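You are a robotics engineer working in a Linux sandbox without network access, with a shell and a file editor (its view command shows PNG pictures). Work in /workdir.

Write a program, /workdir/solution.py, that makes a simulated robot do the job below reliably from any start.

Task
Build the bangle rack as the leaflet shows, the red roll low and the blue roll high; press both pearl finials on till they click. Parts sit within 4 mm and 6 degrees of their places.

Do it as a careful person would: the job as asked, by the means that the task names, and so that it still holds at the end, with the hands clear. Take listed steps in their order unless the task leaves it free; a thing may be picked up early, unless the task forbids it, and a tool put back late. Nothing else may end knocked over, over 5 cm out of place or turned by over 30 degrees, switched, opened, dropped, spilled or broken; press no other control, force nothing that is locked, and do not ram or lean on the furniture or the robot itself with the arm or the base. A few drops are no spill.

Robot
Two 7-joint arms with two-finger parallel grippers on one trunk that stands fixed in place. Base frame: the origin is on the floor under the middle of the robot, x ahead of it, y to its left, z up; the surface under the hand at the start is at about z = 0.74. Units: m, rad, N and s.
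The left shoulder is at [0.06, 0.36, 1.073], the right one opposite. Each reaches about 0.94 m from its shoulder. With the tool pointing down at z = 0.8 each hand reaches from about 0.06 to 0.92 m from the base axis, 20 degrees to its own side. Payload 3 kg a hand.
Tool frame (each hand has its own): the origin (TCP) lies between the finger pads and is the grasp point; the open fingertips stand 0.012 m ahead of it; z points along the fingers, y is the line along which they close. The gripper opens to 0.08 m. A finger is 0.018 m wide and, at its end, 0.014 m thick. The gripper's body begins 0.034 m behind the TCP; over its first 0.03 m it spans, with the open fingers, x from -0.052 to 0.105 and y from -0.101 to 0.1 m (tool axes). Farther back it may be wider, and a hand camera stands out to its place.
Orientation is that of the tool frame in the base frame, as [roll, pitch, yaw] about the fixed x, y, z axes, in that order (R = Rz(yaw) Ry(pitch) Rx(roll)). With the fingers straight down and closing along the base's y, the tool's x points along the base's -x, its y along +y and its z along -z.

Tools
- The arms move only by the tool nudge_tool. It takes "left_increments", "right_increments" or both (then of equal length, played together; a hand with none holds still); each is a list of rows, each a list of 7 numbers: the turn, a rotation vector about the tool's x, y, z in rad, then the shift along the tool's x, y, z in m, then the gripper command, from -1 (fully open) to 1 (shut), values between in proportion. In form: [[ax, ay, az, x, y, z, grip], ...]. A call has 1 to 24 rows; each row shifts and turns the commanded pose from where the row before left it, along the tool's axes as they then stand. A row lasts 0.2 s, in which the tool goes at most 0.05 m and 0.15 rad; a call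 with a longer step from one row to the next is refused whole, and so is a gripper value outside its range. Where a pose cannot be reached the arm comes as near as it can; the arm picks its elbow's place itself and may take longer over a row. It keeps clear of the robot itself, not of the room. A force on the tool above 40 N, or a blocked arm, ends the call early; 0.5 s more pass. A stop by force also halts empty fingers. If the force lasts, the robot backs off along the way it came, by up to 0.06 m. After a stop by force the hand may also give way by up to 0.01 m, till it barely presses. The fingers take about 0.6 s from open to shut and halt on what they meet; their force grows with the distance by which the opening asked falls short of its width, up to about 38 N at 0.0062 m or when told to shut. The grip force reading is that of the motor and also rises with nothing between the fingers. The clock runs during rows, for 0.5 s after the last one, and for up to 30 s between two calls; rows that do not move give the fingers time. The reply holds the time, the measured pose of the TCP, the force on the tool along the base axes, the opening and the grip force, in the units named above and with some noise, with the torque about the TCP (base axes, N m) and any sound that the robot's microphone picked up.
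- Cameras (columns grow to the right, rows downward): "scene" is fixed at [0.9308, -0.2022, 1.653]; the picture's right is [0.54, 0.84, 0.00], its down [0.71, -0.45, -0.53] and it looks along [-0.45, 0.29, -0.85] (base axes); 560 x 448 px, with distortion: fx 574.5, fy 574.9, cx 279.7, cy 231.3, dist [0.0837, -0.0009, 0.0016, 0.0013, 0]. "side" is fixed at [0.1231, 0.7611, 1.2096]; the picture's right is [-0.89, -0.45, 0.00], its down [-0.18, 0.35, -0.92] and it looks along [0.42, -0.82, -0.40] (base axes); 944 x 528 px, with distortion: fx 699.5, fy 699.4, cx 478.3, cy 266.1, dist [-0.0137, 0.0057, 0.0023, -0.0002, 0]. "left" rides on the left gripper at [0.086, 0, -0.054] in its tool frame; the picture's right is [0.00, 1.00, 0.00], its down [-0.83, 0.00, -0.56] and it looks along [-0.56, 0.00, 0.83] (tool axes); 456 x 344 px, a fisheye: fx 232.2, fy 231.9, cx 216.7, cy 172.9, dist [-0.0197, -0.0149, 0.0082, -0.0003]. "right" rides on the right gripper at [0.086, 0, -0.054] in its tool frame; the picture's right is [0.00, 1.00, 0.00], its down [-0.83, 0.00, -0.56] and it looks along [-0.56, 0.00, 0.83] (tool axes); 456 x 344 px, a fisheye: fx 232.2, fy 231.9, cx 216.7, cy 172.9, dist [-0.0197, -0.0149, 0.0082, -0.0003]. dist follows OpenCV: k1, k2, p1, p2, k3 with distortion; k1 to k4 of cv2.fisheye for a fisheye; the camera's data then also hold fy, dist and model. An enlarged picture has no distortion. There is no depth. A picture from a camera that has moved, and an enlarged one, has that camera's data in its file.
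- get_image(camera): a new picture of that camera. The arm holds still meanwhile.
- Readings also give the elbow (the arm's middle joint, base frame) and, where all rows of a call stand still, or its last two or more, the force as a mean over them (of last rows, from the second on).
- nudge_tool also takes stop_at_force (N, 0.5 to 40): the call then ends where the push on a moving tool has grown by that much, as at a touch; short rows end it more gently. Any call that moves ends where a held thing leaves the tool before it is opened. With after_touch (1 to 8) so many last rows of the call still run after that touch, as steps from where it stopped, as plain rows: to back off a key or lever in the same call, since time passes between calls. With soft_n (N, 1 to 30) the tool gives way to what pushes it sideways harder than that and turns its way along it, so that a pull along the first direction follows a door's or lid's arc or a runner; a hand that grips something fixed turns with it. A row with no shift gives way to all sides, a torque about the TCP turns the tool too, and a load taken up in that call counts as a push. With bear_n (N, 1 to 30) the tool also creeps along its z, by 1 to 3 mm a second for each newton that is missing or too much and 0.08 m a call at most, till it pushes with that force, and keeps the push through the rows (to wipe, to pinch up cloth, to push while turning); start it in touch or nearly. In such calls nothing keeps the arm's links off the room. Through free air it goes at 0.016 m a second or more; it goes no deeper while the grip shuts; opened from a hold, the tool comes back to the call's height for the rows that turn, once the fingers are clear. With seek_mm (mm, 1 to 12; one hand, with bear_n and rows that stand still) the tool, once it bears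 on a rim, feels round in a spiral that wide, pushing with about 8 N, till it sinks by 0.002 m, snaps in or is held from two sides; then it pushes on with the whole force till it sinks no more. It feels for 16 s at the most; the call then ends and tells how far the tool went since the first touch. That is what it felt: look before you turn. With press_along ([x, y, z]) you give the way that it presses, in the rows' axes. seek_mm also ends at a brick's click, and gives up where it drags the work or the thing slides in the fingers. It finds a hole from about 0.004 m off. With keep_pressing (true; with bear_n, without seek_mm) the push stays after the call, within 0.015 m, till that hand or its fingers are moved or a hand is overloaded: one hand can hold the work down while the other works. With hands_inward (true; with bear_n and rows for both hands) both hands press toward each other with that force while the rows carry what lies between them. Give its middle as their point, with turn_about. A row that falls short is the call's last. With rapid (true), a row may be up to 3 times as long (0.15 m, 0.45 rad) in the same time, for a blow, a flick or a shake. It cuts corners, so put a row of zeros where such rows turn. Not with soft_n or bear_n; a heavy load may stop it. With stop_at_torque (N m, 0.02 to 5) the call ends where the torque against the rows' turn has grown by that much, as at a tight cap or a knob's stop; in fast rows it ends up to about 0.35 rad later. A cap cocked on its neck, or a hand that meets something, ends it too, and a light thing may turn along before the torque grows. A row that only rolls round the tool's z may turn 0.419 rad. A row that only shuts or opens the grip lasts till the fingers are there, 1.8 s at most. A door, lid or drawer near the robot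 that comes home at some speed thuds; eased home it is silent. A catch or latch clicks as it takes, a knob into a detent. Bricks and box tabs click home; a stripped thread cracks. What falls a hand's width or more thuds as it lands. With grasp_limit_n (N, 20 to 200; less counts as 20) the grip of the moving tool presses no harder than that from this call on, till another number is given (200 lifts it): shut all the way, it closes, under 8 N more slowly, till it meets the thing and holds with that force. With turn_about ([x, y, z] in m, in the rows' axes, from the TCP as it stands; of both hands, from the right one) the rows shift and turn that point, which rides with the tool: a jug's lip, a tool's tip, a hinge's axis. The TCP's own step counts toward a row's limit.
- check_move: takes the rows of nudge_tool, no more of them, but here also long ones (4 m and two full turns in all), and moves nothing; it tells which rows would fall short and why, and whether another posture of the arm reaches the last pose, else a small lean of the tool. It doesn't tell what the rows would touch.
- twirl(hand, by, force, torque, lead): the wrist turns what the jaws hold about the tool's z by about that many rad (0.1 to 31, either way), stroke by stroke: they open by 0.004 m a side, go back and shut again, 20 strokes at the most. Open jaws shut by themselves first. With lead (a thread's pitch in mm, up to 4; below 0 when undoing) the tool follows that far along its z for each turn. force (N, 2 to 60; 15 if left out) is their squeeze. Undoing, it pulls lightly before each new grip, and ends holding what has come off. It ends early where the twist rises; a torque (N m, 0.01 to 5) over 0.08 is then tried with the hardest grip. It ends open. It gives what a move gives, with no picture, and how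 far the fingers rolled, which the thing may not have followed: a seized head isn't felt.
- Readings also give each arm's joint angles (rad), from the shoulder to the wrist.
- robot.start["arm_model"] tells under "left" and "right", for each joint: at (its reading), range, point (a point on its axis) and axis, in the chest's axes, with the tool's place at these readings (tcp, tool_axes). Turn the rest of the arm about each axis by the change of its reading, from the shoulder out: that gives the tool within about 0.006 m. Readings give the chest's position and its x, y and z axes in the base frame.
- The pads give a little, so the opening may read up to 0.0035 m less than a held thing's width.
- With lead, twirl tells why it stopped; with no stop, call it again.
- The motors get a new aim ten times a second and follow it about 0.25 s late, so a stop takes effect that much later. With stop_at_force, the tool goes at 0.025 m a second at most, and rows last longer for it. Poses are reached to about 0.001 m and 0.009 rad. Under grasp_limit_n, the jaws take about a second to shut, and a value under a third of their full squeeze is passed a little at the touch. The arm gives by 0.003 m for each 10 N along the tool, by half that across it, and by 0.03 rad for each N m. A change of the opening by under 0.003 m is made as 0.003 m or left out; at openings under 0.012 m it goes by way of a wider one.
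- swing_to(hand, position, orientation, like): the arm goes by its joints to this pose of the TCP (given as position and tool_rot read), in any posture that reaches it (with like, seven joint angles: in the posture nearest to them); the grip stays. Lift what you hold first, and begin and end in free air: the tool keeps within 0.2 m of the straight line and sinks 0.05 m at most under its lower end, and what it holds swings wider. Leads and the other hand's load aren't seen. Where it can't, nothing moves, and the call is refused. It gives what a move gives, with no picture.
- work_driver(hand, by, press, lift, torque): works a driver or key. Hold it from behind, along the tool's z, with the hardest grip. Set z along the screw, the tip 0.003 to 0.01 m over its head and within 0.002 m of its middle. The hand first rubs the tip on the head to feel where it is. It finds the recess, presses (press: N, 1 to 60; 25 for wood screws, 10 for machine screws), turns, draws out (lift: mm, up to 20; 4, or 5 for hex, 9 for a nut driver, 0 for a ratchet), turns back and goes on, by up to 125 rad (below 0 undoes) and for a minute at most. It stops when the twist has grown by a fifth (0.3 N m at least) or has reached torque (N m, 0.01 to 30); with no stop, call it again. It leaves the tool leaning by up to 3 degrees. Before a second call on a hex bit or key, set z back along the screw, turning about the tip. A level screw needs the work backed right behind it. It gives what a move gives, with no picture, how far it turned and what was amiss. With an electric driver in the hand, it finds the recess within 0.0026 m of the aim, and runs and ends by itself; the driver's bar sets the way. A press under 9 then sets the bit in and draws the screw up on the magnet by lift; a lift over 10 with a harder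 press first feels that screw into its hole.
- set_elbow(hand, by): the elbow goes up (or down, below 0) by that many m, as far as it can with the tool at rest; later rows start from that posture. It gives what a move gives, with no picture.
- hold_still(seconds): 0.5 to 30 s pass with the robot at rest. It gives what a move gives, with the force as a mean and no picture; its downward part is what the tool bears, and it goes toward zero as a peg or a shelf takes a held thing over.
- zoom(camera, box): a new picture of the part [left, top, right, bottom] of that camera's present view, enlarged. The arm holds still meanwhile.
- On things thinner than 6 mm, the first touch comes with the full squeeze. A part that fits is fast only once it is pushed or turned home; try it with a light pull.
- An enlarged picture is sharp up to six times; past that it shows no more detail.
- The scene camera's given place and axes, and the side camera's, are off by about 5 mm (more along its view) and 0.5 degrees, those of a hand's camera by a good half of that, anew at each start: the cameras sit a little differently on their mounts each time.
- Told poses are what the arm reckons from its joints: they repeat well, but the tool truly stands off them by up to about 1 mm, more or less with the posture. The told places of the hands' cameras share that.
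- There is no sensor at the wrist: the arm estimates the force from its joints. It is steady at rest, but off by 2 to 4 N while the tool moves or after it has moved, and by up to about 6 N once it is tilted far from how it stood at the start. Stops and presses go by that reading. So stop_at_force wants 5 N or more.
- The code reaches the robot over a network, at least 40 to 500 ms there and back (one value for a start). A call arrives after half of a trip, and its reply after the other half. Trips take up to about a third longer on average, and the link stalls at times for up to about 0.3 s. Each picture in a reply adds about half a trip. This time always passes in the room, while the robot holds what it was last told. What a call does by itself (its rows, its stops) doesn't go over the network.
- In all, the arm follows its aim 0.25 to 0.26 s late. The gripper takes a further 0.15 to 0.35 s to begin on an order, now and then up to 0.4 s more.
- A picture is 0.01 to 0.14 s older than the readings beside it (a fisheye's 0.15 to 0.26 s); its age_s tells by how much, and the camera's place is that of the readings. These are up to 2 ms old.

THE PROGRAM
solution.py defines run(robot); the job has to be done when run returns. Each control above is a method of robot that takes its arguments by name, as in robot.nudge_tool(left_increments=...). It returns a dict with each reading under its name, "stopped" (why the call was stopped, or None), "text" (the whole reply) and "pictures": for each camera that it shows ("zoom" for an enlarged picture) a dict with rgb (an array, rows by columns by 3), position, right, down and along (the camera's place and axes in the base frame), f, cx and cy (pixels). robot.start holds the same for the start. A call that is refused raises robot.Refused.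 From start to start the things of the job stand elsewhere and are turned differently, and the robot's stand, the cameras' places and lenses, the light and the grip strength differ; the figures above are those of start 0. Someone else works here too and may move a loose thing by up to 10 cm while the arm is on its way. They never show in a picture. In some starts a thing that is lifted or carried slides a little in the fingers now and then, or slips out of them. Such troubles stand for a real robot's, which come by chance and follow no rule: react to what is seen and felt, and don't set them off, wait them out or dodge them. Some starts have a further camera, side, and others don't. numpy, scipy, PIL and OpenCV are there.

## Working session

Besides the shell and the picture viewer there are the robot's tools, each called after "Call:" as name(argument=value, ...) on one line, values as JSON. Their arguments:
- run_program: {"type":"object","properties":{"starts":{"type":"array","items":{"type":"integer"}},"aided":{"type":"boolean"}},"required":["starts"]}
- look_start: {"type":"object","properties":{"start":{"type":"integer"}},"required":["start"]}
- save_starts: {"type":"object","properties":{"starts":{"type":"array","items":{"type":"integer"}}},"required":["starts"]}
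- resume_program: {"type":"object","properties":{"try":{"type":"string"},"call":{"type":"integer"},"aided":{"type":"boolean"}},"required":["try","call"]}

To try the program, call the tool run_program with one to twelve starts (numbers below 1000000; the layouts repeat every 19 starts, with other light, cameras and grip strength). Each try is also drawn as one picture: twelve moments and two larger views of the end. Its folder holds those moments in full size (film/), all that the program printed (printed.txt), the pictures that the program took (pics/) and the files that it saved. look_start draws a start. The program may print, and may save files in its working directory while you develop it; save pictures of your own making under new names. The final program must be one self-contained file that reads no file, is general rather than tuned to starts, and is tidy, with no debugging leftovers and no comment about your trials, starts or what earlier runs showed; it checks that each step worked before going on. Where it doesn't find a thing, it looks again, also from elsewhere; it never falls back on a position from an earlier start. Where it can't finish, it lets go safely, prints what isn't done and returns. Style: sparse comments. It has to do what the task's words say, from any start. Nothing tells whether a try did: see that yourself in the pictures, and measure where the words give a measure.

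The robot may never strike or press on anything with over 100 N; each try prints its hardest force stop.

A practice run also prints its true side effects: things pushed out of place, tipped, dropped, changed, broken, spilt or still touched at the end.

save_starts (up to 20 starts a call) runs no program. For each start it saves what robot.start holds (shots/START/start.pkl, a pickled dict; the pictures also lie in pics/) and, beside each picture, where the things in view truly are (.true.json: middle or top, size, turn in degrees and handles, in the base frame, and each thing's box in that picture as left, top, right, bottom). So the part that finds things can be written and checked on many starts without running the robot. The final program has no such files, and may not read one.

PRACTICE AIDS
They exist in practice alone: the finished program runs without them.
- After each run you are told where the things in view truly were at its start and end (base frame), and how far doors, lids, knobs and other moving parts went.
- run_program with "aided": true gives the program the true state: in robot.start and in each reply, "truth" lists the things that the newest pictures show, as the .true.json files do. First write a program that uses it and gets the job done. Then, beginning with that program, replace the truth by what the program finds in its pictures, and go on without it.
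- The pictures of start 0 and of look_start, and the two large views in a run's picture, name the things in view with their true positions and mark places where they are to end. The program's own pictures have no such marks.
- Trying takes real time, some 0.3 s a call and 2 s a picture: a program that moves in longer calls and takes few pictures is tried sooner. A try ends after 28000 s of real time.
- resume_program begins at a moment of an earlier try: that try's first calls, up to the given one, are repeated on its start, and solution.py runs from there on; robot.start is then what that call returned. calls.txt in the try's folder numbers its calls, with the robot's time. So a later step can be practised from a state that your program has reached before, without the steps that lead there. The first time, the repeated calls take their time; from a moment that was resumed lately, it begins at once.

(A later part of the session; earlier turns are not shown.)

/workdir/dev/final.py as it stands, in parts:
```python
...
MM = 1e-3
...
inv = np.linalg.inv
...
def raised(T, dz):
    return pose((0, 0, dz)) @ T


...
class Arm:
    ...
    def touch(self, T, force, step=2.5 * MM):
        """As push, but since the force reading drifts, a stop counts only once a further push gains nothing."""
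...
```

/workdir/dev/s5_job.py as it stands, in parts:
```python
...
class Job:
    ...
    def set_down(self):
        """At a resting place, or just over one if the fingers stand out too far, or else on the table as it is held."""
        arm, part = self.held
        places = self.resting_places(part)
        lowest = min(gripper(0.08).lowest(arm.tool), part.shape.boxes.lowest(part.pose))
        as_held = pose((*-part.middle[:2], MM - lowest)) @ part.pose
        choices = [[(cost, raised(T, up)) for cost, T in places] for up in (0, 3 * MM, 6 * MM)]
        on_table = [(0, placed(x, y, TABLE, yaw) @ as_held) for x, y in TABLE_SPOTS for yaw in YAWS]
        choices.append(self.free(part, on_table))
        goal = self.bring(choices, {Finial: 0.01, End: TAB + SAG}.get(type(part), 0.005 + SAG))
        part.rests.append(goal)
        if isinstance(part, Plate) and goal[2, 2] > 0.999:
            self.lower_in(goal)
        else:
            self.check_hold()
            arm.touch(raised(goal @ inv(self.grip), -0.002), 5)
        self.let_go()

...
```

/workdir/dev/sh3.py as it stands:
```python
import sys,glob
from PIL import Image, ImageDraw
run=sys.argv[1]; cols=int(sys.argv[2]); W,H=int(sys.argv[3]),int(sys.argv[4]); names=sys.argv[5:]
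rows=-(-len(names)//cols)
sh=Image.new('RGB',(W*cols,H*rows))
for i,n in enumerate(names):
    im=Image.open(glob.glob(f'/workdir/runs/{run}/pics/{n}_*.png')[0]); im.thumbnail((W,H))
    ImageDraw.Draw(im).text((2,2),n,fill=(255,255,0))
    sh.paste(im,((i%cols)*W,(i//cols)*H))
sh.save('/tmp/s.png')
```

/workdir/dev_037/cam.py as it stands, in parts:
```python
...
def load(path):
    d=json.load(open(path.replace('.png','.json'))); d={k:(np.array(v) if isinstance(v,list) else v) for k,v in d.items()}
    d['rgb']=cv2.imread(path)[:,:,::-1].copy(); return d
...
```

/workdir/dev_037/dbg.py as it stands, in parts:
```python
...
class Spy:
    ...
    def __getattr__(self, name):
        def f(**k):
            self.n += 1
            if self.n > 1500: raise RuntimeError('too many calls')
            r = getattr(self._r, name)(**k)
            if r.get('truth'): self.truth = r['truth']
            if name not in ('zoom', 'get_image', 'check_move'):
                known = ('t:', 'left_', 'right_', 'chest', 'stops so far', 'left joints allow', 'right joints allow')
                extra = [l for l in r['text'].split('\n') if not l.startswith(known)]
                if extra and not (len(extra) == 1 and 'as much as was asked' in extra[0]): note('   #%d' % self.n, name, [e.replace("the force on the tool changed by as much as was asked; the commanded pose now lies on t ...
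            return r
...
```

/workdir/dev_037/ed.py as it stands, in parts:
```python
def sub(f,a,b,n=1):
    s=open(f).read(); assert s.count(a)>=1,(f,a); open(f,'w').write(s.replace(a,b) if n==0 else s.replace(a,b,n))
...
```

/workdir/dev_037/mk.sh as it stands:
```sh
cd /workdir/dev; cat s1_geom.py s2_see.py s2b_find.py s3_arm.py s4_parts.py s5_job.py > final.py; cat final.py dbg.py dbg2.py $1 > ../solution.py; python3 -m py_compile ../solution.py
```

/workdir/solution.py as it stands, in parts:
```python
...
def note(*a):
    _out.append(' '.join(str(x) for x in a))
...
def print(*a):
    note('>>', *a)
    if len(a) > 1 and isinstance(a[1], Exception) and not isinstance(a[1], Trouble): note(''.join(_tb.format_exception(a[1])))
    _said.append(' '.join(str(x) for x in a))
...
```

```bash
cd /workdir; cp dev/final.py solution.py; grep -n "stopped" -B14 -A12 runs/054_start50039/notes.txt | cut -c1-260 | head -60; echo; grep -n "tie rail\|seen_goal" runs/054_start50020/notes.txt | cut -c1-200 | sed -n 1,14p
```

```text
4-   match_board 0.85 [436.  40.   0.] [0. 0. 0.]
5-   #5 nudge_tool ['head pan, tilt: [0.056, 0.963]']
6-   #6 hold_still ['head pan, tilt: [0.056, 0.963]']
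7-   match_board 0.86 [0. 2. 0.] [0. 0. 0.]
8-   #9 nudge_tool ['head pan, tilt: [0.056, 0.963]']
9-   #10 hold_still ['head pan, tilt: [0.056, 0.963]']
10-   #12 nudge_tool ['head pan, tilt: [0.056, 0.963]']
11-   #13 hold_still ['head pan, tilt: [0.056, 0.963]']
12-   #15 nudge_tool ['head pan, tilt: [0.056, 0.963]']
13-   #16 hold_still ['head pan, tilt: [0.056, 0.963]']
14-   #18 nudge_tool ['head pan, tilt: [0.056, 0.963]']
15-   #19 hold_still ['head pan, tilt: [0.056, 0.963]']
16-   #21 nudge_tool ['head pan, tilt: [0.056, 0.963]']
17-   #22 nudge_tool ['head pan, tilt: [0.056, 0.963]']
18:   #23 nudge_tool ['head pan, tilt: [0.056, 0.963]', 'stopped in row 23 (left hand): TOUCH']
19:   #24 nudge_tool ['head pan, tilt: [0.056, 0.963]', 'stopped in row 3 (left hand): TOUCH']
20-#24 t44 touch True tool [-0.  -0.5 34.2] F [-1.1  0.1 -0.6]
21-   #25 hold_still ['head pan, tilt: [0.056, 0.963]']
22-   #26 nudge_tool ['head pan, tilt: [0.056, 0.963]']
23-#26 t47 calibrate left sh 0.99 board [-0.3  0.2  0.2] [0. 0. 1.]
24-   #27 nudge_tool ['head pan, tilt: [0.056, 0.963]']
25-   #28 nudge_tool ['head pan, tilt: [0.056, 0.963]']
26-   #29 swing_to ['head pan, tilt: [0.056, 0.963]']
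27-   #30 hold_still ['head pan, tilt: [0.056, 0.963]']
28-   #32 swing_to ['head pan, tilt: [0.056, 0.963]']
29-   #33 hold_still ['head pan, tilt: [0.056, 0.963]']
30-   #35 swing_to ['head pan, tilt: [0.056, 0.963]']
31-   #36 nudge_tool ['head pan, tilt: [0.056, 0.963]']
32-   #37 hold_still ['head pan, tilt: [0.056, 0.963]']
33-   match_board 0.87 [2. 4. 0.] [0. 0. 0.]
34-   #40 nudge_tool ['head pan, tilt: [0.056, 0.963]']
35-   #41 hold_still ['head pan, tilt: [0.056, 0.963]']
36-   #43 nudge_tool ['head pan, tilt: [0.056, 0.963]']
37-   #44 hold_still ['head pan, tilt: [0.056, 0.963]']
38-   #46 nudge_tool ['head pan, tilt: [0.056, 0.963]']
39-   #47 hold_still ['head pan, tilt: [0.056, 0.963]']
40-   #49 nudge_tool ['head pan, tilt: [0.056, 0.963]']
41-   #50 hold_still ['head pan, tilt: [0.056, 0.963]']
42-   #52 nudge_tool ['head pan, tilt: [0.056, 0.963]']
43-   #53 nudge_tool ['head pan, tilt: [0.056, 0.963]']
44:   #54 nudge_tool ['head pan, tilt: [0.056, 0.963]', 'stopped in row 22 (right hand): TOUCH']
45:   #55 nudge_tool ['head pan, tilt: [0.056, 0.963]', 'stopped in row 3 (right hand): TOUCH']
46-#55 t99 touch True tool [-0.2  0.6 34.1] F [-1.5  2.4  1.4]
47-   #56 hold_still ['head pan, tilt: [0.056, 0.963]']
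48-   #57 nudge_tool ['head pan, tilt: [0.056, 0.963]']
49-#57 t102 calibrate right sh 0.96 board [-0.2  0.2  0.5] [ 0.  0. -1.]
50-   #58 nudge_tool ['head pan, tilt: [0.056, 0.963]']
51-   #59 nudge_tool ['head pan, tilt: [0.056, 0.963]']
52-   #60 swing_to ['head pan, tilt: [0.056, 0.963]']
53-   #61 hold_still ['head pan, tilt: [0.056, 0.963]']
54-   #63 swing_to ['head pan, tilt: [0.056, 0.963]']
55-   #64 hold_still ['head pan, tilt: [0.056, 0.963]']
56-#65 t114 spot True left end L16 sh 0.38 est [ 45.  149.8  70.9] err [-0.  -0.2  0.9] yaw -90.0 tilt 0
57-#65 t114 spot True right end L16 sh 0.83 est [  35.1 -150.7   70.4] err [ 0.1 -0.7  0.4] yaw 90.0 tilt 0
--
98-   #100 hold_still ['head pan, tilt: [0.056, 0.963]']
99-#101 t194 confirm finial L23 sh 0.21 est [103.1  37.1   8. ] err [0.1 0.1 0. ] yaw 31.0 tilt 0
100-   #102 nudge_tool ['head pan, tilt: [0.056, 0.963]']
101-   #103 nudge_tool ['head pan, tilt: [0.056, 0.963]']
102-#103 t199 touch False tool [103.2  37.   12.7] F [-0.2  0.5  2. ]

10:#65 t96 spot True tie rail L16 sh 0.73 est [-110.4   -0.8   13.7] err [-0.4 -0.8 -0.3] yaw -90.0 tilt 0 cpu2.4
39:#156 t265 seen_goal L34 sh 0.99 shift [ 0.3 -0.3 -0.1]
52:#203 t337 seen_goal L43 sh 0.98 shift [-0.1  0.  -0.2]
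58:#232 t385 study True tie rail L48 sh 0.91 est [-110.7    0.3   14.4] err [-0.7  0.3  0.4] yaw -90.0 tilt 0 off 141.9
59:#232 take tie rail right c0.75 hand [-110.6  -11.7   16.4    1.6    0.    -0. ] w0.020 to [0. 0.] t0
60:#238 t395 confirm tie rail L49 sh 0.98 est [-110.3   -1.    15. ] err [-0.3 -1.   1. ] yaw -90.0 tilt 0
62:#244 t402 check_hold tie rail L50 sh 0.95 est [-111.4   -2.    45.8] err [-0.4 -1.   0.8] yaw -90.0 tilt 1 tool [-111.1  -12.7   47.3] F [-0.3  0.8  0.6] w 0.0036 grip [-10.9   0.4  15.5]
64:#247 t407 check_hold tie rail L51 sh 0.92 est [  0.2  -0.4 150.8] err [-0.8 -2.4  0.8] yaw -90.0 tilt 0 tool [  0.5 -11.  152.1] F [0.3 1.5 0.8] w 0.0036 grip [-10.6   0.3  15.3]
65:#248 t407 seen_goal L52 sh 0.81 shift [-0.6  0.6  0.2]
67:#254 t415 check_hold tie rail L53 sh 0.94 est [ -0.3   0.8 117.9] err [-0.3 -2.2  0.9] yaw -90.0 tilt 0 tool [ -0.   -9.8 119.2] F [1.1 1.4 0.4] w 0.0036 grip [-10.5   0.4  15.2]
68:#257 t417 check_hold tie rail L54 sh 0.94 est [ -0.6   0.5 129.9] err [-0.6 -2.5  0.9] yaw -90.0 tilt 0 tool [ -0.2 -10.  131.2] F [0.3 0.2 0.5] w 0.0036 grip [-10.5   0.4  15.2]
69:#258 t417 seen_goal L55 sh 0.78 shift [-0.5  0.3  0.4]
71:#264 t426 check_hold tie rail L56 sh 1.00 est [  0.2  -1.7 104. ] err [-0.8 -2.7  1. ] yaw -90.0 tilt 0 tool [  0.6 -12.2 105.3] F [-0.6  1.9  0.5] w 0.0036 grip [-10.5   0.4  15.3]
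72:#274 t441 study True tie rail L58 sh 0.97 est [  0.6   0.7 103.8] err [-0.4 -0.3  0.8] yaw -90.0 tilt 0 off 1.6
```

```bash
cd /workdir; sed -i "s/known = ('t:',/known = ('head pan', 't:',/" dev/dbg.py; grep -v "\['head pan, tilt: [^']*'\]$" runs/054_start50039/notes.txt | sed "s/'head pan, tilt: [^']*', //" > /tmp/n.txt; grep -n ">> trouble" -B16 -A14 /tmp/n.txt | cut -c1-300
```

```text
72-#243 t443 check_hold tie rail L50 sh 0.89 est [-109.2   -0.9   46.8] err [ 0.8 -0.9  2.8] yaw -90.0 tilt 0 tool [-109.5  -12.5   45.5] F [-1.1  1.3  0.5] w 0.0037 grip [-11.4  -0.3  12.8]
73-#244 t447 bring [ 0.  0. 89.] [   0.    0. 1571.]
74-#246 t448 check_hold tie rail L51 sh 1.00 est [ -0.    1.  151.2] err [-0.  -1.   3.2] yaw -90.0 tilt 0 tool [ -0.4 -10.5 149.9] F [-0.8 -0.2  2.3] w 0.0037 grip [-11.4  -0.3  12.8]
75-#247 t448 seen_goal L52 sh 0.80 shift [0.  0.2 0. ]
76-   #250 nudge_tool ['stopped in row 16 (right hand): TOUCH']
77-   #251 nudge_tool ['stopped in row 4 (right hand): TOUCH']
78-#251 t458 touch True tool [  0.1 -10.1 104.6] F [-1.7  0.7  1.4]
79-#253 t459 check_hold tie rail L53 sh 0.95 est [  0.5   1.4 106.6] err [ 0.5 -0.6  3.6] yaw -90.0 tilt 0 tool [  0.1 -10.1 104.6] F [-1.7  0.8  1.4] w 0.0037 grip [-11.3  -0.4  12.1]
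80-#263 t477 study True tie rail L55 sh 0.97 est [  0.1   0.4 103.3] err [ 0.1 -0.6  0.3] yaw -90.0 tilt 0 off 0.6
81-#263 t477 build tie rail done True cpu2.5
82-#263 t477 clear_ahead  cpu5.2
83-#273 t502 study True red roll L57 sh 0.97 est [ 38.8 194.9  16. ] err [-0.2 -0.1  1. ] yaw -175.0 tilt 28 off 286.4
84-#273 take red roll left c2.75 hand [ 86.6 199.4  22.9   0.1   0.    0. ] w0.050 to [-42.   0.] t15
85-#279 t512 confirm red roll L58 sh 1.00 est [ 37.  194.6  15.2] err [-2.  -0.4  0.2] yaw -175.0 tilt 28
86-#281 t516 touch False tool [ 84.2 199.1  22.7] F [ 0.9 -0.1  2.1]
87-   #283 nudge_tool ['stopped in row 2 (left hand): the held thing left the tool; the commanded pose is now the measured one']
88:>> trouble: the left hand was stopped: stopped in row 2 (left hand): the held thing left the tool; the commanded pose is now the measured one
89-#285 t524 recover 
90-#289 follow_board L59 sh 0.95 moved [-0.  0. -0.] [ 0. -0. -0.]
91-#295 t536 spot True red roll L61 sh 0.83 est [ 43.8 194.3  14.4] err [-0.2 -0.7 -0.6] yaw -176.0 tilt 34 cpu1.9
92-#303 t552 study True red roll L63 sh 0.98 est [ 43.8 195.1  15.7] err [-0.2  0.1  0.7] yaw -176.0 tilt 34 off 288.6
93-#303 take red roll left c2.23 hand [ 91.6 198.5  14.6   0.1   0.    0. ] w0.050 to [-42.   0.] t25
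94-#309 t561 confirm red roll L64 sh 1.00 est [ 41.7 194.7  15.3] err [-2.3 -0.3  0.3] yaw -176.0 tilt 34
95-#311 t566 touch False tool [ 89.8 198.1  15.2] F [1.  1.  2.9]
96-#315 t571 check_hold red roll L65 sh 1.00 est [ 41.9 195.   43.8] err [-1.1 -0.  -1.2] yaw -176.0 tilt 34 tool [ 89.7 198.2  45. ] F [-0.8 -1.2  0.1] w 0.0278 grip [47.9  0.1  0.6]
97-#316 t577 bring [-42.   0.  87.] [-342. -342. 1544.]
98-#318 t579 check_hold red roll L66 sh 0.33 est [-42.3   0.7 128.7] err [-0.3  2.7 -0.3] yaw 91.0 tilt 59 tool [-42.1 -48.1 128.9] F [-0.2  0.9  1.9] w 0.0278 grip [48.8  0.1  0.3]
99-#319 t579 seen_goal L67 sh 0.90 shift [-0.8  0.   0.2]
100-   #322 nudge_tool ['stopped in row 13 (left hand): TOUCH']
101-   #323 nudge_tool ['stopped in row 2 (left hand): TOUCH']
102-#323 t588 touch True tool [-42.4 -48.8  87. ] F [0.9 0.9 1.2]
```

```bash
cd /workdir; grep -n "#[0-9]* \(nudge\|swing\|hold\)" /tmp/n.txt | grep -v "TOUCH'\]$" | cut -c1-330; grep -n -i "force\|40 N" runs/054_start50039/calls.txt runs/054_start50039/printed.txt | head
```

```text
87:   #283 nudge_tool ['stopped in row 2 (left hand): the held thing left the tool; the commanded pose is now the measured one']
134:   #410 nudge_tool ['heard: snap']
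146:   #441 nudge_tool ['stopped in row 5 (right hand): the force on the tool passed its limit at 40 N (the readings are from after the stop); the commanded pose is now the measured one']
174:   #514 nudge_tool ['heard: snap']
```

```bash
cd /workdir; sed -n 134,160p /tmp/n.txt | cut -c1-260; sed -n 432,450p runs/054_start50039/calls.txt; grep -n "    def carry" -A34 solution.py; grep -n "    def travel" -A22 solution.py; sed -n '/    def move(self/,/    def jaws/p' solution.py
```

```text
   #410 nudge_tool ['heard: snap']
#410 t740 push False tool [ 61.4  74.  148.5] F [ 0.2  0.9 23.4]
#412 t743 mount done True cpu1.6
      hole n2 tilt 117 dark 1.989 h 9.5 miss 0.2
#423 t763 study_finial True finial L88 sh 0.31 est [-194.6 -163.8   -2.5] err [-0.6  0.2  1.5] yaw 98.0 tilt 120 hole 120.0
#423 take finial right c6.63 hand [-192.  -163.3    4.     0.2    0.     0.4] w0.034 to [ -30. -350.] t78
#429 t778 confirm finial L89 sh 0.25 est [-194.6 -164.1   -2.5] err [-0.6 -0.1  1.5] yaw 98.0 tilt 120
#431 t783 touch False tool [-191.9 -163.1    3.7] F [-1.8 -0.9  1.4]
#435 t792 check_hold finial L90 sh 0.43 est [-194.8 -163.7   29. ] err [ 0.2 -0.7 -0. ] yaw 98.0 tilt 119 tool [-192.4 -163.1   33.4] F [-1.1  1.3  1.8] w 0.0166 grip [ 0.6 -0.1  5. ]
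#435 t792 easy_way False held True
#438 t801 bring [ -30. -350.   -3.] [-1054. -1054. -1301.]
#440 t803 check_hold finial L91 sh 0.33 est [ -29.7 -349.6    7.4] err [ 0.3 -0.6  0.4] yaw -167.0 tilt 77 tool [ -29.7 -350.5   12.2] F [-1.3 -0.7  1.9] w 0.0166 grip [ 0.7 -0.1  4.9]
   #441 nudge_tool ['stopped in row 5 (right hand): the force on the tool passed its limit at 40 N (the readings are from after the stop); the commanded pose is now the measured one']
   #442 nudge_tool ['stopped in row 1 (right hand): TOUCH']
#442 t806 touch True tool [ -30.3 -351.3    2. ] F [-2.  -0.1  2.3]
#449 follow_board L92 sh 0.93 moved [-0.  0. -0.] [ 0. -0. -0.]
      hole n2 tilt 73 dark 1.043 h 9.0 miss 0.3
#458 t834 study_finial True finial L94 sh 0.12 est [ -29.6 -350.4   -3. ] err [ 0.4 -0.4 -0. ] yaw -167.0 tilt 77 hole 78.0
#458 take finial right c1.19 hand [ -30.3 -345.8    4.1    1.7    0.     0.6] w0.034 to [ -30. -350.] t21
#464 t847 confirm finial L95 sh 0.17 est [ -29.8 -350.1   -3. ] err [ 0.2 -0.1 -0. ] yaw -167.0 tilt 77
#466 t852 touch False tool [ -29.7 -345.1    3.8] F [-2.6  0.7  1. ]
#470 t861 check_hold finial L96 sh 0.24 est [ -29.1 -350.1   27.3] err [ 0.9 -0.1 -0.7] yaw -169.0 tilt 80 tool [ -29.9 -345.2   33.9] F [-0.6  0.   1.5] w 0.0171 grip [ 0.5 -0.   8.2]
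#470 t861 easy_way False held True
#473 t869 bring [ -30.  -350.    -3.5] [ -288.  -288. -1552.]
#475 t870 check_hold finial L97 sh 0.50 est [ -30.3 -350.5    5.7] err [ 0.7 -0.5 -0.3] yaw -167.0 tilt 23 tool [ -30.3 -353.2   13.2] F [-1.7  1.   1.5] w 0.0171 grip [ 0.5 -0.   8. ]
#476 t872 touch False tool [ -29.2 -353.2    3.7] F [-1.2  0.3  5.7]
#483 follow_board L98 sh 0.93 moved [-0.  0. -0.] [ 0. -0. -0.]
432 788.9 s nudge_tool
433 790.1 s nudge_tool
434 791.5 s hold_still
435 791.9 s zoom
436 794.5 s nudge_tool
437 798.8 s swing_to
438 801.2 s nudge_tool
439 802.6 s hold_still
440 802.9 s zoom
441 805.2 s nudge_tool
442 806.5 s nudge_tool
443 808.0 s nudge_tool
444 809.4 s nudge_tool
445 811.7 s nudge_tool
446 813.2 s nudge_tool
447 817.1 s swing_to
448 818.4 s hold_still
449 818.8 s get_image
450 821.5 s swing_to
1816:    def carry(self, arm, part, T, vias):
1817-        """The held part goes to a pose, no higher than it needs to with room for a slide in the fingers."""
1818-        load = part.shape.boxes.at(inv(arm.tool) @ part.pose)
1819-        body, obstacles = gripper(arm.width) + load, self.obstacles(part)
1820-        at, poses = arm.goal, []
1821-        for xy, lowest in [(xy, at[2, 3]) for xy in vias] + [(T[:2, 3], max(at[2, 3], T[2, 3]))]:
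1822-            to = pose((*(xy - T[:2, 3]), 0)) @ T
1823-            lowest = max(lowest, at[2, 3])
1824-            for z in np.arange(lowest, lowest + 0.3, 0.01):
1825-                a, b = raised(at, z - at[2, 3]), raised(to, z - to[2, 3])
1826-                if all(self.free_way(arm, raised(a, -sag), [raised(b, -sag)], boxes, obstacles, 4 * MM)
1827-                       for boxes, sag in ((load, SAG), (body, 0))) and \
1828-                        body.clearance([raised(b, up) for up in (0.03, 0.06, 0.1, 0.14)], obstacles).min() > 4 * MM:
1829-                    break
1830-            poses += [a, b]
1831-            at = b
1832-        if arm.easy_way(poses + [T]):
1833-            arm.go(*poses, T, step=0.025, turn=0.12)
1834-        else:
1835-            arm.swing_over(T, HIGH + 0.5 * norm(load.corners(), axis=2).max())
1836-
1837-    # looking
1838-
1839-    def find_board(self):
1840-        """With the scene camera and, unless that shows it plainly, with the hands from high over the table."""
1841-        eyes = [self.rig.scene] + [arm.eye for arm in self.arms]
1842-        for eye in eyes:
1843-            eye.board = placed(0, 0, BOARD_HEIGHT)
1844-        for arm in self.arms:
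1845-            arm.park()
1846-        grid = np.arange(0.3, 0.8, 0.004), np.arange(-0.3, 0.3, 0.004), np.radians(range(-40, 41, 4))
1847-        score, T = match_board(self.rig.picture(self.rig.scene), *grid)
1848-        for arm, x in product(self.arms, (0.47, 0.58)):
1849-            if score < 0.8:
1850-                self.use(arm).swing_over(hand_pose((x, 0.07 * arm.side, 0.33)))
1806:    def travel(self, arm, T):
1807-        """The empty hand goes to a pose that is open from above."""
1808-        self.use(arm)
1809-        way = arm.coordinates(T) - arm.coordinates(arm.goal)
1810-        short = norm(way[:2]) < 0.22 and abs(way[3]) < 1.2 and arm.easy_way([T])
1811-        if short and self.free_way(arm, arm.goal, [T], gripper(arm.width), self.obstacles(), 0.012):
1812-            arm.go(T)
1813-        else:
1814-            arm.swing_over(T)
1815-
1816-    def carry(self, arm, part, T, vias):
1817-        """The held part goes to a pose, no higher than it needs to with room for a slide in the fingers."""
1818-        load = part.shape.boxes.at(inv(arm.tool) @ part.pose)
1819-        body, obstacles = gripper(arm.width) + load, self.obstacles(part)
1820-        at, poses = arm.goal, []
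1821-        for xy, lowest in [(xy, at[2, 3]) for xy in vias] + [(T[:2, 3], max(at[2, 3], T[2, 3]))]:
1822-            to = pose((*(xy - T[:2, 3]), 0)) @ T
1823-            lowest = max(lowest, at[2, 3])
1824-            for z in np.arange(lowest, lowest + 0.3, 0.01):
1825-                a, b = raised(at, z - at[2, 3]), raised(to, z - to[2, 3])
1826-                if all(self.free_way(arm, raised(a, -sag), [raised(b, -sag)], boxes, obstacles, 4 * MM)
1827-                       for boxes, sag in ((load, SAG), (body, 0))) and \
1828-                        body.clearance([raised(b, up) for up in (0.03, 0.06, 0.1, 0.14)], obstacles).min() > 4 * MM:
    def move(self, *targets, step=0.035, turn=0.14, **options):
        """Through the targets; gives the reason if the move was stopped."""
        poses = self.path(self.goal, targets, step, turn)
        for i in range(0, len(poses), 24):
            part = poses[i:i + 24]
            reply = self.send(self.rows(part), **options)
            self.in_air = False
            if reply['stopped']:
                self.stopped_on([self.aim] + [self.eye.board @ T for T in part], reply['stopped'])
                return reply['stopped']
            self.aim = self.eye.board @ part[-1]
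        return None

    def stopped_on(self, poses, reason):
        line = poses[-1][:3, 3] - poses[0][:3, 3]
        straight = norm(turn_of(inv(poses[0]) @ poses[-1])) < 0.02 and norm(line) > MM
        if straight and "row's line" in reason:
            line = unit(line)
            self.aim = pose(line * (line @ (self.told[:3, 3] - self.aim[:3, 3]))) @ self.aim
            self.doubt[:3, :3] += np.outer(line, line) * MM ** 2
            if not self.astray():
                return
        self.lose_aim()

    def astray(self):
        off = inv(self.aim) @ self.told
        return norm(off[:3, 3]) > 3 * MM or norm(turn_of(off)) > 0.025

    def go(self, *targets, **options):
        """A move through free air that has to arrive."""
        for _ in range(3):
            stop = self.move(*targets, **options)
            if stop:
                raise Trouble('the %s hand was stopped: %s' % (self.name, stop))
            self.in_air = True
            if self.astray():
                self.rig.settle()
            if not self.astray():
                return
            self.lose_aim()
            targets = targets[-1:]
        raise OutOfReach('the %s hand does not reach its aim' % self.name)

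    def push(self, T, force, step=2.5 * MM):
        """Slowly toward a pose; tells whether a force stopped the hand."""
        return self.move(T, step=step, stop_at_force=force) is not None

    def touch(self, T, force, step=2.5 * MM):
        """As push, but since the force reading drifts, a stop counts only once a further push gains nothing."""
        for _ in range(4):
            before = self.told[:3, 3]
            if not self.push(T, force, step):
                return False
            if norm(self.told[:3, 3] - before) < 1.5 * MM:
                break
        return True

    def jaws(self, width, **options):
```

```bash
cd /workdir/dev; grep -n "\.touch(\|\.push(" s3_arm.py s5_job.py; python3 - <<'E'
from ed import *
sub('s5_job.py','''            arm.touch(raised(goal @ inv(self.grip), -0.002), 5)
''','''            arm.touch(raised(goal @ inv(self.grip), -0.002), 5, MM)
''')
E
sh mk.sh; cp final.py ../solution.py; diff final_053.py ../solution.py | grep -c '^>'; grep -c "note(\|_pickle" ../solution.py
```

```text
s3_arm.py:292:            if not self.push(T, force, step):
s3_arm.py:344:        if not self.touch(raised(spot, -0.025), 6, 1.5 * MM):
s5_job.py:433:        if arm.touch(hand, 7) and norm(arm.tool[:3, 3] - hand[:3, 3]) > 2.5 * MM:
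s5_job.py:497:            arm.touch(raised(goal @ inv(self.grip), -0.002), 5)
s5_job.py:528:            arm.touch(raised(hand, -0.005), 8)
s5_job.py:555:                        arm.touch(raised(arm.tool, TABLE - arm.tool[2, 3]), 6)
s5_job.py:627:        if not arm.touch(plan.hand, 7) or norm(arm.tool[:3, 3] - plan.hand[:3, 3]) < 2.5 * MM:
s5_job.py:632:                arm.touch(plan.goal, 7)
s5_job.py:716:                    plan.arm.push(raised(plan.arm.goal, -0.012), 24)
s5_job.py:738:        arm.push(raised(top, -0.014), force)
7
0
```

Call:
run_program(starts=[60000,60001,60002,60003,60004,60005,60006,60007,60008,60009,60010,60011])

```text
start 60000: the program ran to its end; ended at 746 s after 475 calls; force stops 0; side effects: none; picture: runs/055_start60000/film.png
truly, at the start (base frame, m): rack end middle [0.683, 0.19, 0.822], turned -90.0 degrees; rack end middle [0.673, -0.11, 0.822], turned 90.0 degrees; tie rail middle [0.528, 0.04, 0.766], turned -90.0 degrees; bangle roll middle [0.711, 0.314, 0.767], turned 155.0 degrees; bangle roll middle [0.639, -0.354, 0.755], turned 155.0 degrees; pearl finial middle [0.787, 0.128, 0.749], turned -157.0 degrees; pearl finial middle [0.76, 0.007, 0.76], turned 151.0 degrees; rack plinth middle [0.638, 0.04, 0.763], turned -90.0 degrees; grey work board middle [0.638, 0.04, 0.755], turned -90.0 degrees; bangle rack leaflet middle [0.927, 0.065, 0.873], turned -86.0 degrees
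truly, at the end (base frame, m): rack end middle [0.644, 0.115, 0.826], turned -90.0 degrees; rack end middle [0.643, -0.035, 0.826], turned -90.0 degrees; tie rail middle [0.639, 0.04, 0.855], turned -90.0 degrees; bangle roll middle [0.597, 0.039, 0.839], turned 90.0 degrees; bangle roll middle [0.68, 0.04, 0.879], turned 90.0 degrees; pearl finial middle [0.699, 0.115, 0.897], turned -156.0 degrees; pearl finial middle [0.698, -0.035, 0.897], turned 152.0 degrees
the rack is built

start 60001: the program ran to its end; ended at 941 s after 528 calls; force stops 0; side effects: none; picture: runs/055_start60001/film.png
truly, at the start (base frame, m): rack end middle [0.533, 0.19, 0.822], turned -90.0 degrees; rack end middle [0.523, -0.11, 0.822], turned 90.0 degrees; tie rail middle [0.378, 0.04, 0.766], turned -90.0 degrees; bangle roll middle [0.421, 0.317, 0.767], turned -5.0 degrees; bangle roll middle [0.382, -0.181, 0.767], turned 115.0 degrees; pearl finial middle [0.653, 0.193, 0.748], turned 116.0 degrees; pearl finial middle [0.424, 0.226, 0.76], turned 80.0 degrees; bangle rack leaflet middle [0.759, -0.032, 0.873], turned -89.0 degrees; rack plinth middle [0.488, 0.04, 0.763], turned -90.0 degrees; grey work board middle [0.488, 0.04, 0.755], turned -90.0 degrees
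truly, at the end (base frame, m): rack end middle [0.493, 0.115, 0.826], turned -90.0 degrees; rack end middle [0.493, -0.035, 0.826], turned -90.0 degrees; tie rail middle [0.489, 0.04, 0.855], turned -90.0 degrees; bangle roll middle [0.447, 0.04, 0.839], turned -90.0 degrees; bangle roll middle [0.531, 0.04, 0.879], turned 90.0 degrees; pearl finial middle [0.548, -0.035, 0.897], turned -110.0 degrees; pearl finial middle [0.548, 0.115, 0.897], turned 61.0 degrees
trouble: the finial is not seen where it lay
the rack is built

start 60002: the program ran to its end; ended at 955 s after 642 calls; force stops 0; side effects: none; picture: runs/055_start60002/film.png
truly, at the start (base frame, m): rack end middle [0.583, 0.19, 0.822], turned -90.0 degrees; rack end middle [0.573, -0.11, 0.822], turned 90.0 degrees; tie rail middle [0.428, 0.04, 0.766], turned -90.0 degrees; bangle roll middle [0.508, 0.275, 0.771], turned -15.0 degrees; bangle roll middle [0.541, -0.255, 0.765], turned -95.0 degrees; pearl finial middle [0.387, 0.033, 0.748], turned 174.0 degrees; pearl finial middle [0.403, -0.006, 0.76], turned -99.0 degrees; rack plinth middle [0.538, 0.04, 0.763], turned -90.0 degrees; bangle rack leaflet middle [0.843, 0.131, 0.873], turned -89.0 degrees; grey work board middle [0.538, 0.04, 0.755], turned -90.0 degrees
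truly, at the end (base frame, m): rack end middle [0.543, 0.115, 0.826], turned -90.0 degrees; rack end middle [0.543, -0.035, 0.826], turned -90.0 degrees; tie rail middle [0.539, 0.04, 0.855], turned -90.0 degrees; bangle roll middle [0.496, 0.04, 0.839], turned -90.0 degrees; bangle roll middle [0.581, 0.041, 0.879], turned -90.0 degrees; pearl finial middle [0.598, 0.116, 0.897], turned -26.0 degrees; pearl finial middle [0.598, -0.034, 0.897], turned -143.0 degrees
trouble: the right hand was stopped: stopped in row 5 (right hand): the held thing left the tool; the commanded pose is now the measured one
the rack is built

start 60003: the program ran to its end; ended at 672 s after 452 calls; force stops 0; side effects: none; picture: runs/055_start60003/film.png
truly, at the start (base frame, m): rack end middle [0.583, 0.19, 0.822], turned -90.0 degrees; rack end middle [0.573, -0.11, 0.822], turned 90.0 degrees; tie rail middle [0.428, 0.04, 0.766], turned -90.0 degrees; bangle roll middle [0.523, 0.307, 0.767], turned 7.0 degrees; bangle roll middle [0.528, -0.17, 0.767], turned -13.0 degrees; pearl finial middle [0.664, 0.236, 0.76], turned -129.0 degrees; pearl finial middle [0.36, 0.125, 0.749], turned 56.0 degrees; rack plinth middle [0.538, 0.04, 0.763], turned -90.0 degrees; grey work board middle [0.538, 0.04, 0.755], turned -90.0 degrees; bangle rack leaflet middle [0.804, 0.103, 0.873], turned -88.0 degrees
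truly, at the end (base frame, m): rack end middle [0.543, 0.115, 0.826], turned -90.0 degrees; rack end middle [0.543, -0.035, 0.826], turned -90.0 degrees; tie rail middle [0.538, 0.04, 0.855], turned -90.0 degrees; bangle roll middle [0.496, 0.04, 0.839], turned -90.0 degrees; bangle roll middle [0.58, 0.041, 0.879], turned -90.0 degrees; pearl finial middle [0.598, 0.115, 0.897], turned -116.0 degrees; pearl finial middle [0.598, -0.035, 0.897], turned -19.0 degrees
the rack is built

start 60004: the program ran to its end; ended at 1077 s after 576 calls; force stops 0; side effects: none; picture: runs/055_start60004/film.png
truly, at the start (base frame, m): rack end middle [0.533, 0.14, 0.822], turned -90.0 degrees; rack end middle [0.523, -0.16, 0.822], turned 90.0 degrees; tie rail middle [0.378, -0.01, 0.766], turned -90.0 degrees; bangle roll middle [0.553, 0.396, 0.755], turned -16.0 degrees; bangle roll middle [0.377, -0.235, 0.767], turned 56.0 degrees; pearl finial middle [0.323, 0.052, 0.748], turned -142.0 degrees; pearl finial middle [0.513, -0.304, 0.748], turned 60.0 degrees; rack plinth middle [0.488, -0.01, 0.763], turned -90.0 degrees; grey work board middle [0.488, -0.01, 0.755], turned -90.0 degrees; bangle rack leaflet middle [0.801, -0.042, 0.873], turned -97.0 degrees
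truly, at the end (base frame, m): rack end middle [0.493, 0.065, 0.827], turned -90.0 degrees; rack end middle [0.494, -0.085, 0.826], turned -90.0 degrees; tie rail middle [0.489, -0.01, 0.855], turned -90.0 degrees; bangle roll middle [0.447, -0.011, 0.839], turned -90.0 degrees; bangle roll middle [0.53, -0.01, 0.879], turned 90.0 degrees; pearl finial middle [0.548, 0.064, 0.897], turned 147.0 degrees; pearl finial middle [0.549, -0.085, 0.897], turned 128.0 degrees
trouble: the finial is not seen where it lay
the rack is built

start 60005: the program ran to its end; ended at 633 s after 415 calls; force stops 0; side effects: none; picture: runs/055_start60005/film.png
truly, at the start (base frame, m): rack end middle [0.583, 0.09, 0.822], turned -90.0 degrees; rack end middle [0.573, -0.21, 0.822], turned 90.0 degrees; tie rail middle [0.428, -0.06, 0.766], turned -90.0 degrees; bangle roll middle [0.443, 0.2, 0.767], turned -123.0 degrees; bangle roll middle [0.558, -0.295, 0.77], turned 0.0 degrees; pearl finial middle [0.421, 0.07, 0.76], turned -61.0 degrees; pearl finial middle [0.542, -0.338, 0.76], turned -60.0 degrees; rack plinth middle [0.538, -0.06, 0.763], turned -90.0 degrees; grey work board middle [0.538, -0.06, 0.755], turned -90.0 degrees; bangle rack leaflet middle [0.796, -0.072, 0.873], turned -89.0 degrees
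truly, at the end (base frame, m): rack end middle [0.543, 0.015, 0.827], turned -90.0 degrees; rack end middle [0.543, -0.135, 0.826], turned -90.0 degrees; tie rail middle [0.538, -0.06, 0.855], turned -90.0 degrees; bangle roll middle [0.497, -0.059, 0.839], turned -90.0 degrees; bangle roll middle [0.58, -0.059, 0.879], turned 90.0 degrees; pearl finial middle [0.598, 0.014, 0.897], turned -37.0 degrees; pearl finial middle [0.598, -0.135, 0.897], turned -72.0 degrees
the rack is built

start 60006: the program ran to its end; ended at 999 s after 521 calls; force stops 0; side effects: none; picture: runs/055_start60006/film.png
truly, at the start (base frame, m): rack end middle [0.483, 0.19, 0.822], turned -90.0 degrees; rack end middle [0.473, -0.11, 0.822], turned 90.0 degrees; tie rail middle [0.328, 0.04, 0.766], turned -90.0 degrees; bangle roll middle [0.533, 0.44, 0.755], turned 169.0 degrees; bangle roll middle [0.474, -0.246, 0.766], turned 70.0 degrees; pearl finial middle [0.324, 0.259, 0.76], turned 107.0 degrees; pearl finial middle [0.344, -0.083, 0.76], turned 69.0 degrees; bangle rack leaflet middle [0.718, -0.032, 0.873], turned -87.0 degrees; rack plinth middle [0.438, 0.04, 0.763], turned -90.0 degrees; grey work board middle [0.438, 0.04, 0.755], turned -90.0 degrees
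truly, at the end (base frame, m): rack end middle [0.443, 0.115, 0.826], turned -90.0 degrees; rack end middle [0.443, -0.034, 0.827], turned -90.0 degrees; tie rail middle [0.439, 0.04, 0.855], turned -90.0 degrees; bangle roll middle [0.396, 0.04, 0.839], turned 90.0 degrees; bangle roll middle [0.48, 0.04, 0.879], turned 90.0 degrees; pearl finial middle [0.498, 0.115, 0.897], turned 66.0 degrees; pearl finial middle [0.498, -0.034, 0.897], turned 111.0 degrees
trouble: the tie rail does not go into its place
trouble: the finial is not seen where it lay
the rack is built

start 60007: the program ran to its end; ended at 729 s after 490 calls; force stops 0; side effects: none; picture: runs/055_start60007/film.png
truly, at the start (base frame, m): rack end middle [0.533, 0.14, 0.822], turned -90.0 degrees; rack end middle [0.523, -0.16, 0.822], turned 90.0 degrees; tie rail middle [0.378, -0.01, 0.766], turned -90.0 degrees; bangle roll middle [0.508, 0.225, 0.77], turned 0.0 degrees; bangle roll middle [0.48, -0.302, 0.765], turned -104.0 degrees; pearl finial middle [0.489, 0.171, 0.76], turned -12.0 degrees; pearl finial middle [0.602, -0.062, 0.76], turned -116.0 degrees; bangle rack leaflet middle [0.779, -0.084, 0.873], turned -80.0 degrees; rack plinth middle [0.488, -0.01, 0.763], turned -90.0 degrees; grey work board middle [0.488, -0.01, 0.755], turned -90.0 degrees
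truly, at the end (base frame, m): rack end middle [0.493, 0.065, 0.826], turned -90.0 degrees; rack end middle [0.493, -0.085, 0.826], turned -90.0 degrees; tie rail middle [0.488, -0.01, 0.855], turned -90.0 degrees; bangle roll middle [0.447, -0.009, 0.839], turned -90.0 degrees; bangle roll middle [0.53, -0.01, 0.879], turned -90.0 degrees; pearl finial middle [0.548, 0.065, 0.897], turned -27.0 degrees; pearl finial middle [0.548, -0.085, 0.897], turned -93.0 degrees
trouble: the right hand was stopped: stopped in row 13 (right hand): the held thing left the tool; the commanded pose is now the measured one
trouble: the finial is not seen where it lay
the rack is built

start 60008: the program ran to its end; ended at 891 s after 532 calls; force stops 0; side effects: none; picture: runs/055_start60008/film.png
truly, at the start (base frame, m): rack end middle [0.633, 0.19, 0.822], turned -90.0 degrees; rack end middle [0.623, -0.11, 0.822], turned 90.0 degrees; tie rail middle [0.478, 0.04, 0.766], turned -90.0 degrees; bangle roll middle [0.509, 0.25, 0.767], turned 97.0 degrees; bangle roll middle [0.614, -0.235, 0.767], turned -105.0 degrees; pearl finial middle [0.459, 0.278, 0.76], turned 4.0 degrees; pearl finial middle [0.424, -0.214, 0.748], turned 51.0 degrees; rack plinth middle [0.588, 0.04, 0.763], turned -90.0 degrees; grey work board middle [0.588, 0.04, 0.755], turned -90.0 degrees; bangle rack leaflet middle [0.877, -0.069, 0.873], turned -101.0 degrees
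truly, at the end (base frame, m): rack end middle [0.593, 0.115, 0.826], turned -90.0 degrees; rack end middle [0.593, -0.035, 0.826], turned -90.0 degrees; tie rail middle [0.588, 0.04, 0.855], turned -90.0 degrees; bangle roll middle [0.546, 0.04, 0.839], turned 90.0 degrees; bangle roll middle [0.63, 0.041, 0.879], turned -90.0 degrees; pearl finial middle [0.648, 0.116, 0.897], turned 7.0 degrees; pearl finial middle [0.648, -0.035, 0.897], turned -24.0 degrees
the rack is built

start 60009: the program ran to its end; ended at 686 s after 387 calls; force stops 0; side effects: none; picture: runs/055_start60009/film.png
truly, at the start (base frame, m): rack end middle [0.533, 0.19, 0.822], turned -90.0 degrees; rack end middle [0.523, -0.11, 0.822], turned 90.0 degrees; tie rail middle [0.378, 0.04, 0.766], turned -90.0 degrees; bangle roll middle [0.433, 0.398, 0.756], turned -109.0 degrees; bangle roll middle [0.424, -0.206, 0.77], turned -161.0 degrees; pearl finial middle [0.364, -0.113, 0.76], turned 97.0 degrees; pearl finial middle [0.612, -0.136, 0.76], turned -108.0 degrees; rack plinth middle [0.488, 0.04, 0.763], turned -90.0 degrees; grey work board middle [0.488, 0.04, 0.755], turned -90.0 degrees; bangle rack leaflet middle [0.781, 0.081, 0.873], turned -88.0 degrees
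truly, at the end (base frame, m): rack end middle [0.493, 0.115, 0.826], turned -90.0 degrees; rack end middle [0.493, -0.035, 0.826], turned -90.0 degrees; tie rail middle [0.489, 0.04, 0.855], turned -90.0 degrees; bangle roll middle [0.446, 0.04, 0.839], turned -90.0 degrees; bangle roll middle [0.53, 0.04, 0.879], turned -90.0 degrees; pearl finial middle [0.548, -0.035, 0.897], turned 96.0 degrees; pearl finial middle [0.548, 0.115, 0.897], turned -108.0 degrees
the rack is built

start 60010: the program ran to its end; ended at 702 s after 412 calls; force stops 0; side effects: none; picture: runs/055_start60010/film.png
truly, at the start (base frame, m): rack end middle [0.683, 0.09, 0.822], turned -90.0 degrees; rack end middle [0.673, -0.21, 0.822], turned 90.0 degrees; tie rail middle [0.528, -0.06, 0.766], turned -90.0 degrees; bangle roll middle [0.517, 0.37, 0.755], turned -153.0 degrees; bangle roll middle [0.523, -0.324, 0.767], turned 76.0 degrees; pearl finial middle [0.5, -0.044, 0.76], turned 39.0 degrees; pearl finial middle [0.765, -0.252, 0.76], turned 128.0 degrees; rack plinth middle [0.638, -0.06, 0.763], turned -90.0 degrees; grey work board middle [0.638, -0.06, 0.755], turned -90.0 degrees; bangle rack leaflet middle [0.944, -0.044, 0.873], turned -78.0 degrees
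truly, at the end (base frame, m): rack end middle [0.643, 0.015, 0.826], turned -90.0 degrees; rack end middle [0.644, -0.135, 0.827], turned -90.0 degrees; tie rail middle [0.639, -0.06, 0.855], turned -90.0 degrees; bangle roll middle [0.597, -0.06, 0.839], turned -90.0 degrees; bangle roll middle [0.681, -0.059, 0.879], turned 90.0 degrees; pearl finial middle [0.698, 0.015, 0.897], turned 53.0 degrees; pearl finial middle [0.699, -0.135, 0.897], turned 129.0 degrees
the rack is built

start 60011: the program ran to its end; ended at 823 s after 455 calls; force stops 0; side effects: none; picture: runs/055_start60011/film.png
truly, at the start (base frame, m): rack end middle [0.583, 0.19, 0.822], turned -90.0 degrees; rack end middle [0.573, -0.11, 0.822], turned 90.0 degrees; tie rail middle [0.428, 0.04, 0.766], turned -90.0 degrees; bangle roll middle [0.626, 0.418, 0.755], turned -61.0 degrees; bangle roll middle [0.649, 0.036, 0.767], turned -88.0 degrees; pearl finial middle [0.407, -0.092, 0.76], turned -139.0 degrees; pearl finial middle [0.531, -0.177, 0.76], turned 15.0 degrees; rack plinth middle [0.538, 0.04, 0.763], turned -90.0 degrees; grey work board middle [0.538, 0.04, 0.755], turned -90.0 degrees; bangle rack leaflet middle [0.826, 0.091, 0.873], turned -97.0 degrees
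truly, at the end (base frame, m): rack end middle [0.543, 0.116, 0.827], turned -90.0 degrees; rack end middle [0.543, -0.035, 0.826], turned -90.0 degrees; tie rail middle [0.539, 0.04, 0.855], turned -90.0 degrees; bangle roll middle [0.496, 0.04, 0.839], turned -90.0 degrees; bangle roll middle [0.58, 0.04, 0.879], turned -90.0 degrees; pearl finial middle [0.598, 0.116, 0.897], turned -135.0 degrees; pearl finial middle [0.598, -0.035, 0.897], turned -15.0 degrees
trouble: the right hand was stopped: stopped in row 6 (right hand): the held thing left the tool; the commanded pose is now the measured one
trouble: the finial is not seen where it lay
the rack is built
```

```bash
cd /workdir; cp solution.py dev/final_055.py; rm -rf dev_055; mkdir dev_055; cp dev/s[1-5]*.py dev_055/; python3 - <<'E'
import glob,json,numpy as np
for f in sorted(glob.glob('runs/055_start60006/pics/*.json')):
    j=json.load(open(f)); n=f.split('/')[-1][:-5]
    if 200<int(n[:3])<400 and j['position'][2]<0.97:
        r,a,d=[np.array(j[k]) for k in('right','along','down')]
        x=-0.83*d-0.56*a; z=-0.56*d+0.83*a
        print(n[:3],np.round((np.array(j['position'])-0.086*x+0.054*z)*1e3,1),np.round(z[:2],3),round(r[1],3))
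E
```

```text
201 [461.  -34.6 891.8] [0.13  0.007] 1.0
221 [349.  -36.3 916.4] [0.002 0.01 ] -0.26
233 [328.2  27.8 814.7] [0.004 0.003] -0.004
239 [328.8  26.4 798.8] [0.019 0.007] -0.004
243 [439.   30.2 912.8] [-0.036  0.05 ] -0.001
244 [439.   30.2 912.8] [-0.036  0.05 ] -0.001
250 [439.1  30.2 884.1] [-0.033  0.077] -0.004
253 [438.9  30.3 895.8] [-0.033  0.077] -0.005
254 [438.9  30.3 895.8] [-0.033  0.077] -0.005
261 [439.3  31.2 884.5] [-0.037  0.085] -0.003
264 [440.2  31.3 896.1] [-0.037  0.087] -0.003
265 [440.2  31.3 896.1] [-0.037  0.087] -0.003
271 [439.2  36.6 884.6] [-0.035  0.091] -0.003
274 [438.9  36.5 896.5] [-0.035  0.094] -0.003
275 [438.9  36.5 896.5] [-0.035  0.094] -0.003
282 [440.2  35.9 884.5] [-0.035  0.105] -0.001
285 [441.1  36.1 896.3] [-0.035  0.107] -0.001
286 [441.1  36.1 896.3] [-0.035  0.107] -0.001
293 [439.3  40.8 884.6] [-0.031  0.124] 0.001
298 [439.3  40.8 916.5] [-0.031  0.127] 0.0
301 [330.   43.7 807.1] [-0.031  0.127] 0.0
302 [330.   43.8 807. ] [-0.031  0.127] 0.0
308 [330.   46.  783.1] [-0.034  0.141] -0.0
352 [327.9  50.  814.6] [0.014 0.009] -0.001
358 [328.7  48.4 800.2] [0.006 0.011] -0.0
361 [438.7  27.  917. ] [0.001 0.127] -0.003
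362 [438.7  27.  917. ] [0.001 0.127] -0.003
368 [438.7  26.2 871.6] [0.   0.14] 0.0
385 [531.9 522.8 912.7] [-0.003 -0.004] -0.0
390 [510.7 357.1 912.9] [ 0.004 -0.   ] 0.253
396 [533.3 438.9 801.1] [ 0.008 -0.003] 0.982
```

```bash
cd /workdir; python3 dev/sh3.py 055_start60006 5 300 300 233 239 243 250 261 293 352 358 361 368
```

```text
(no output)
```

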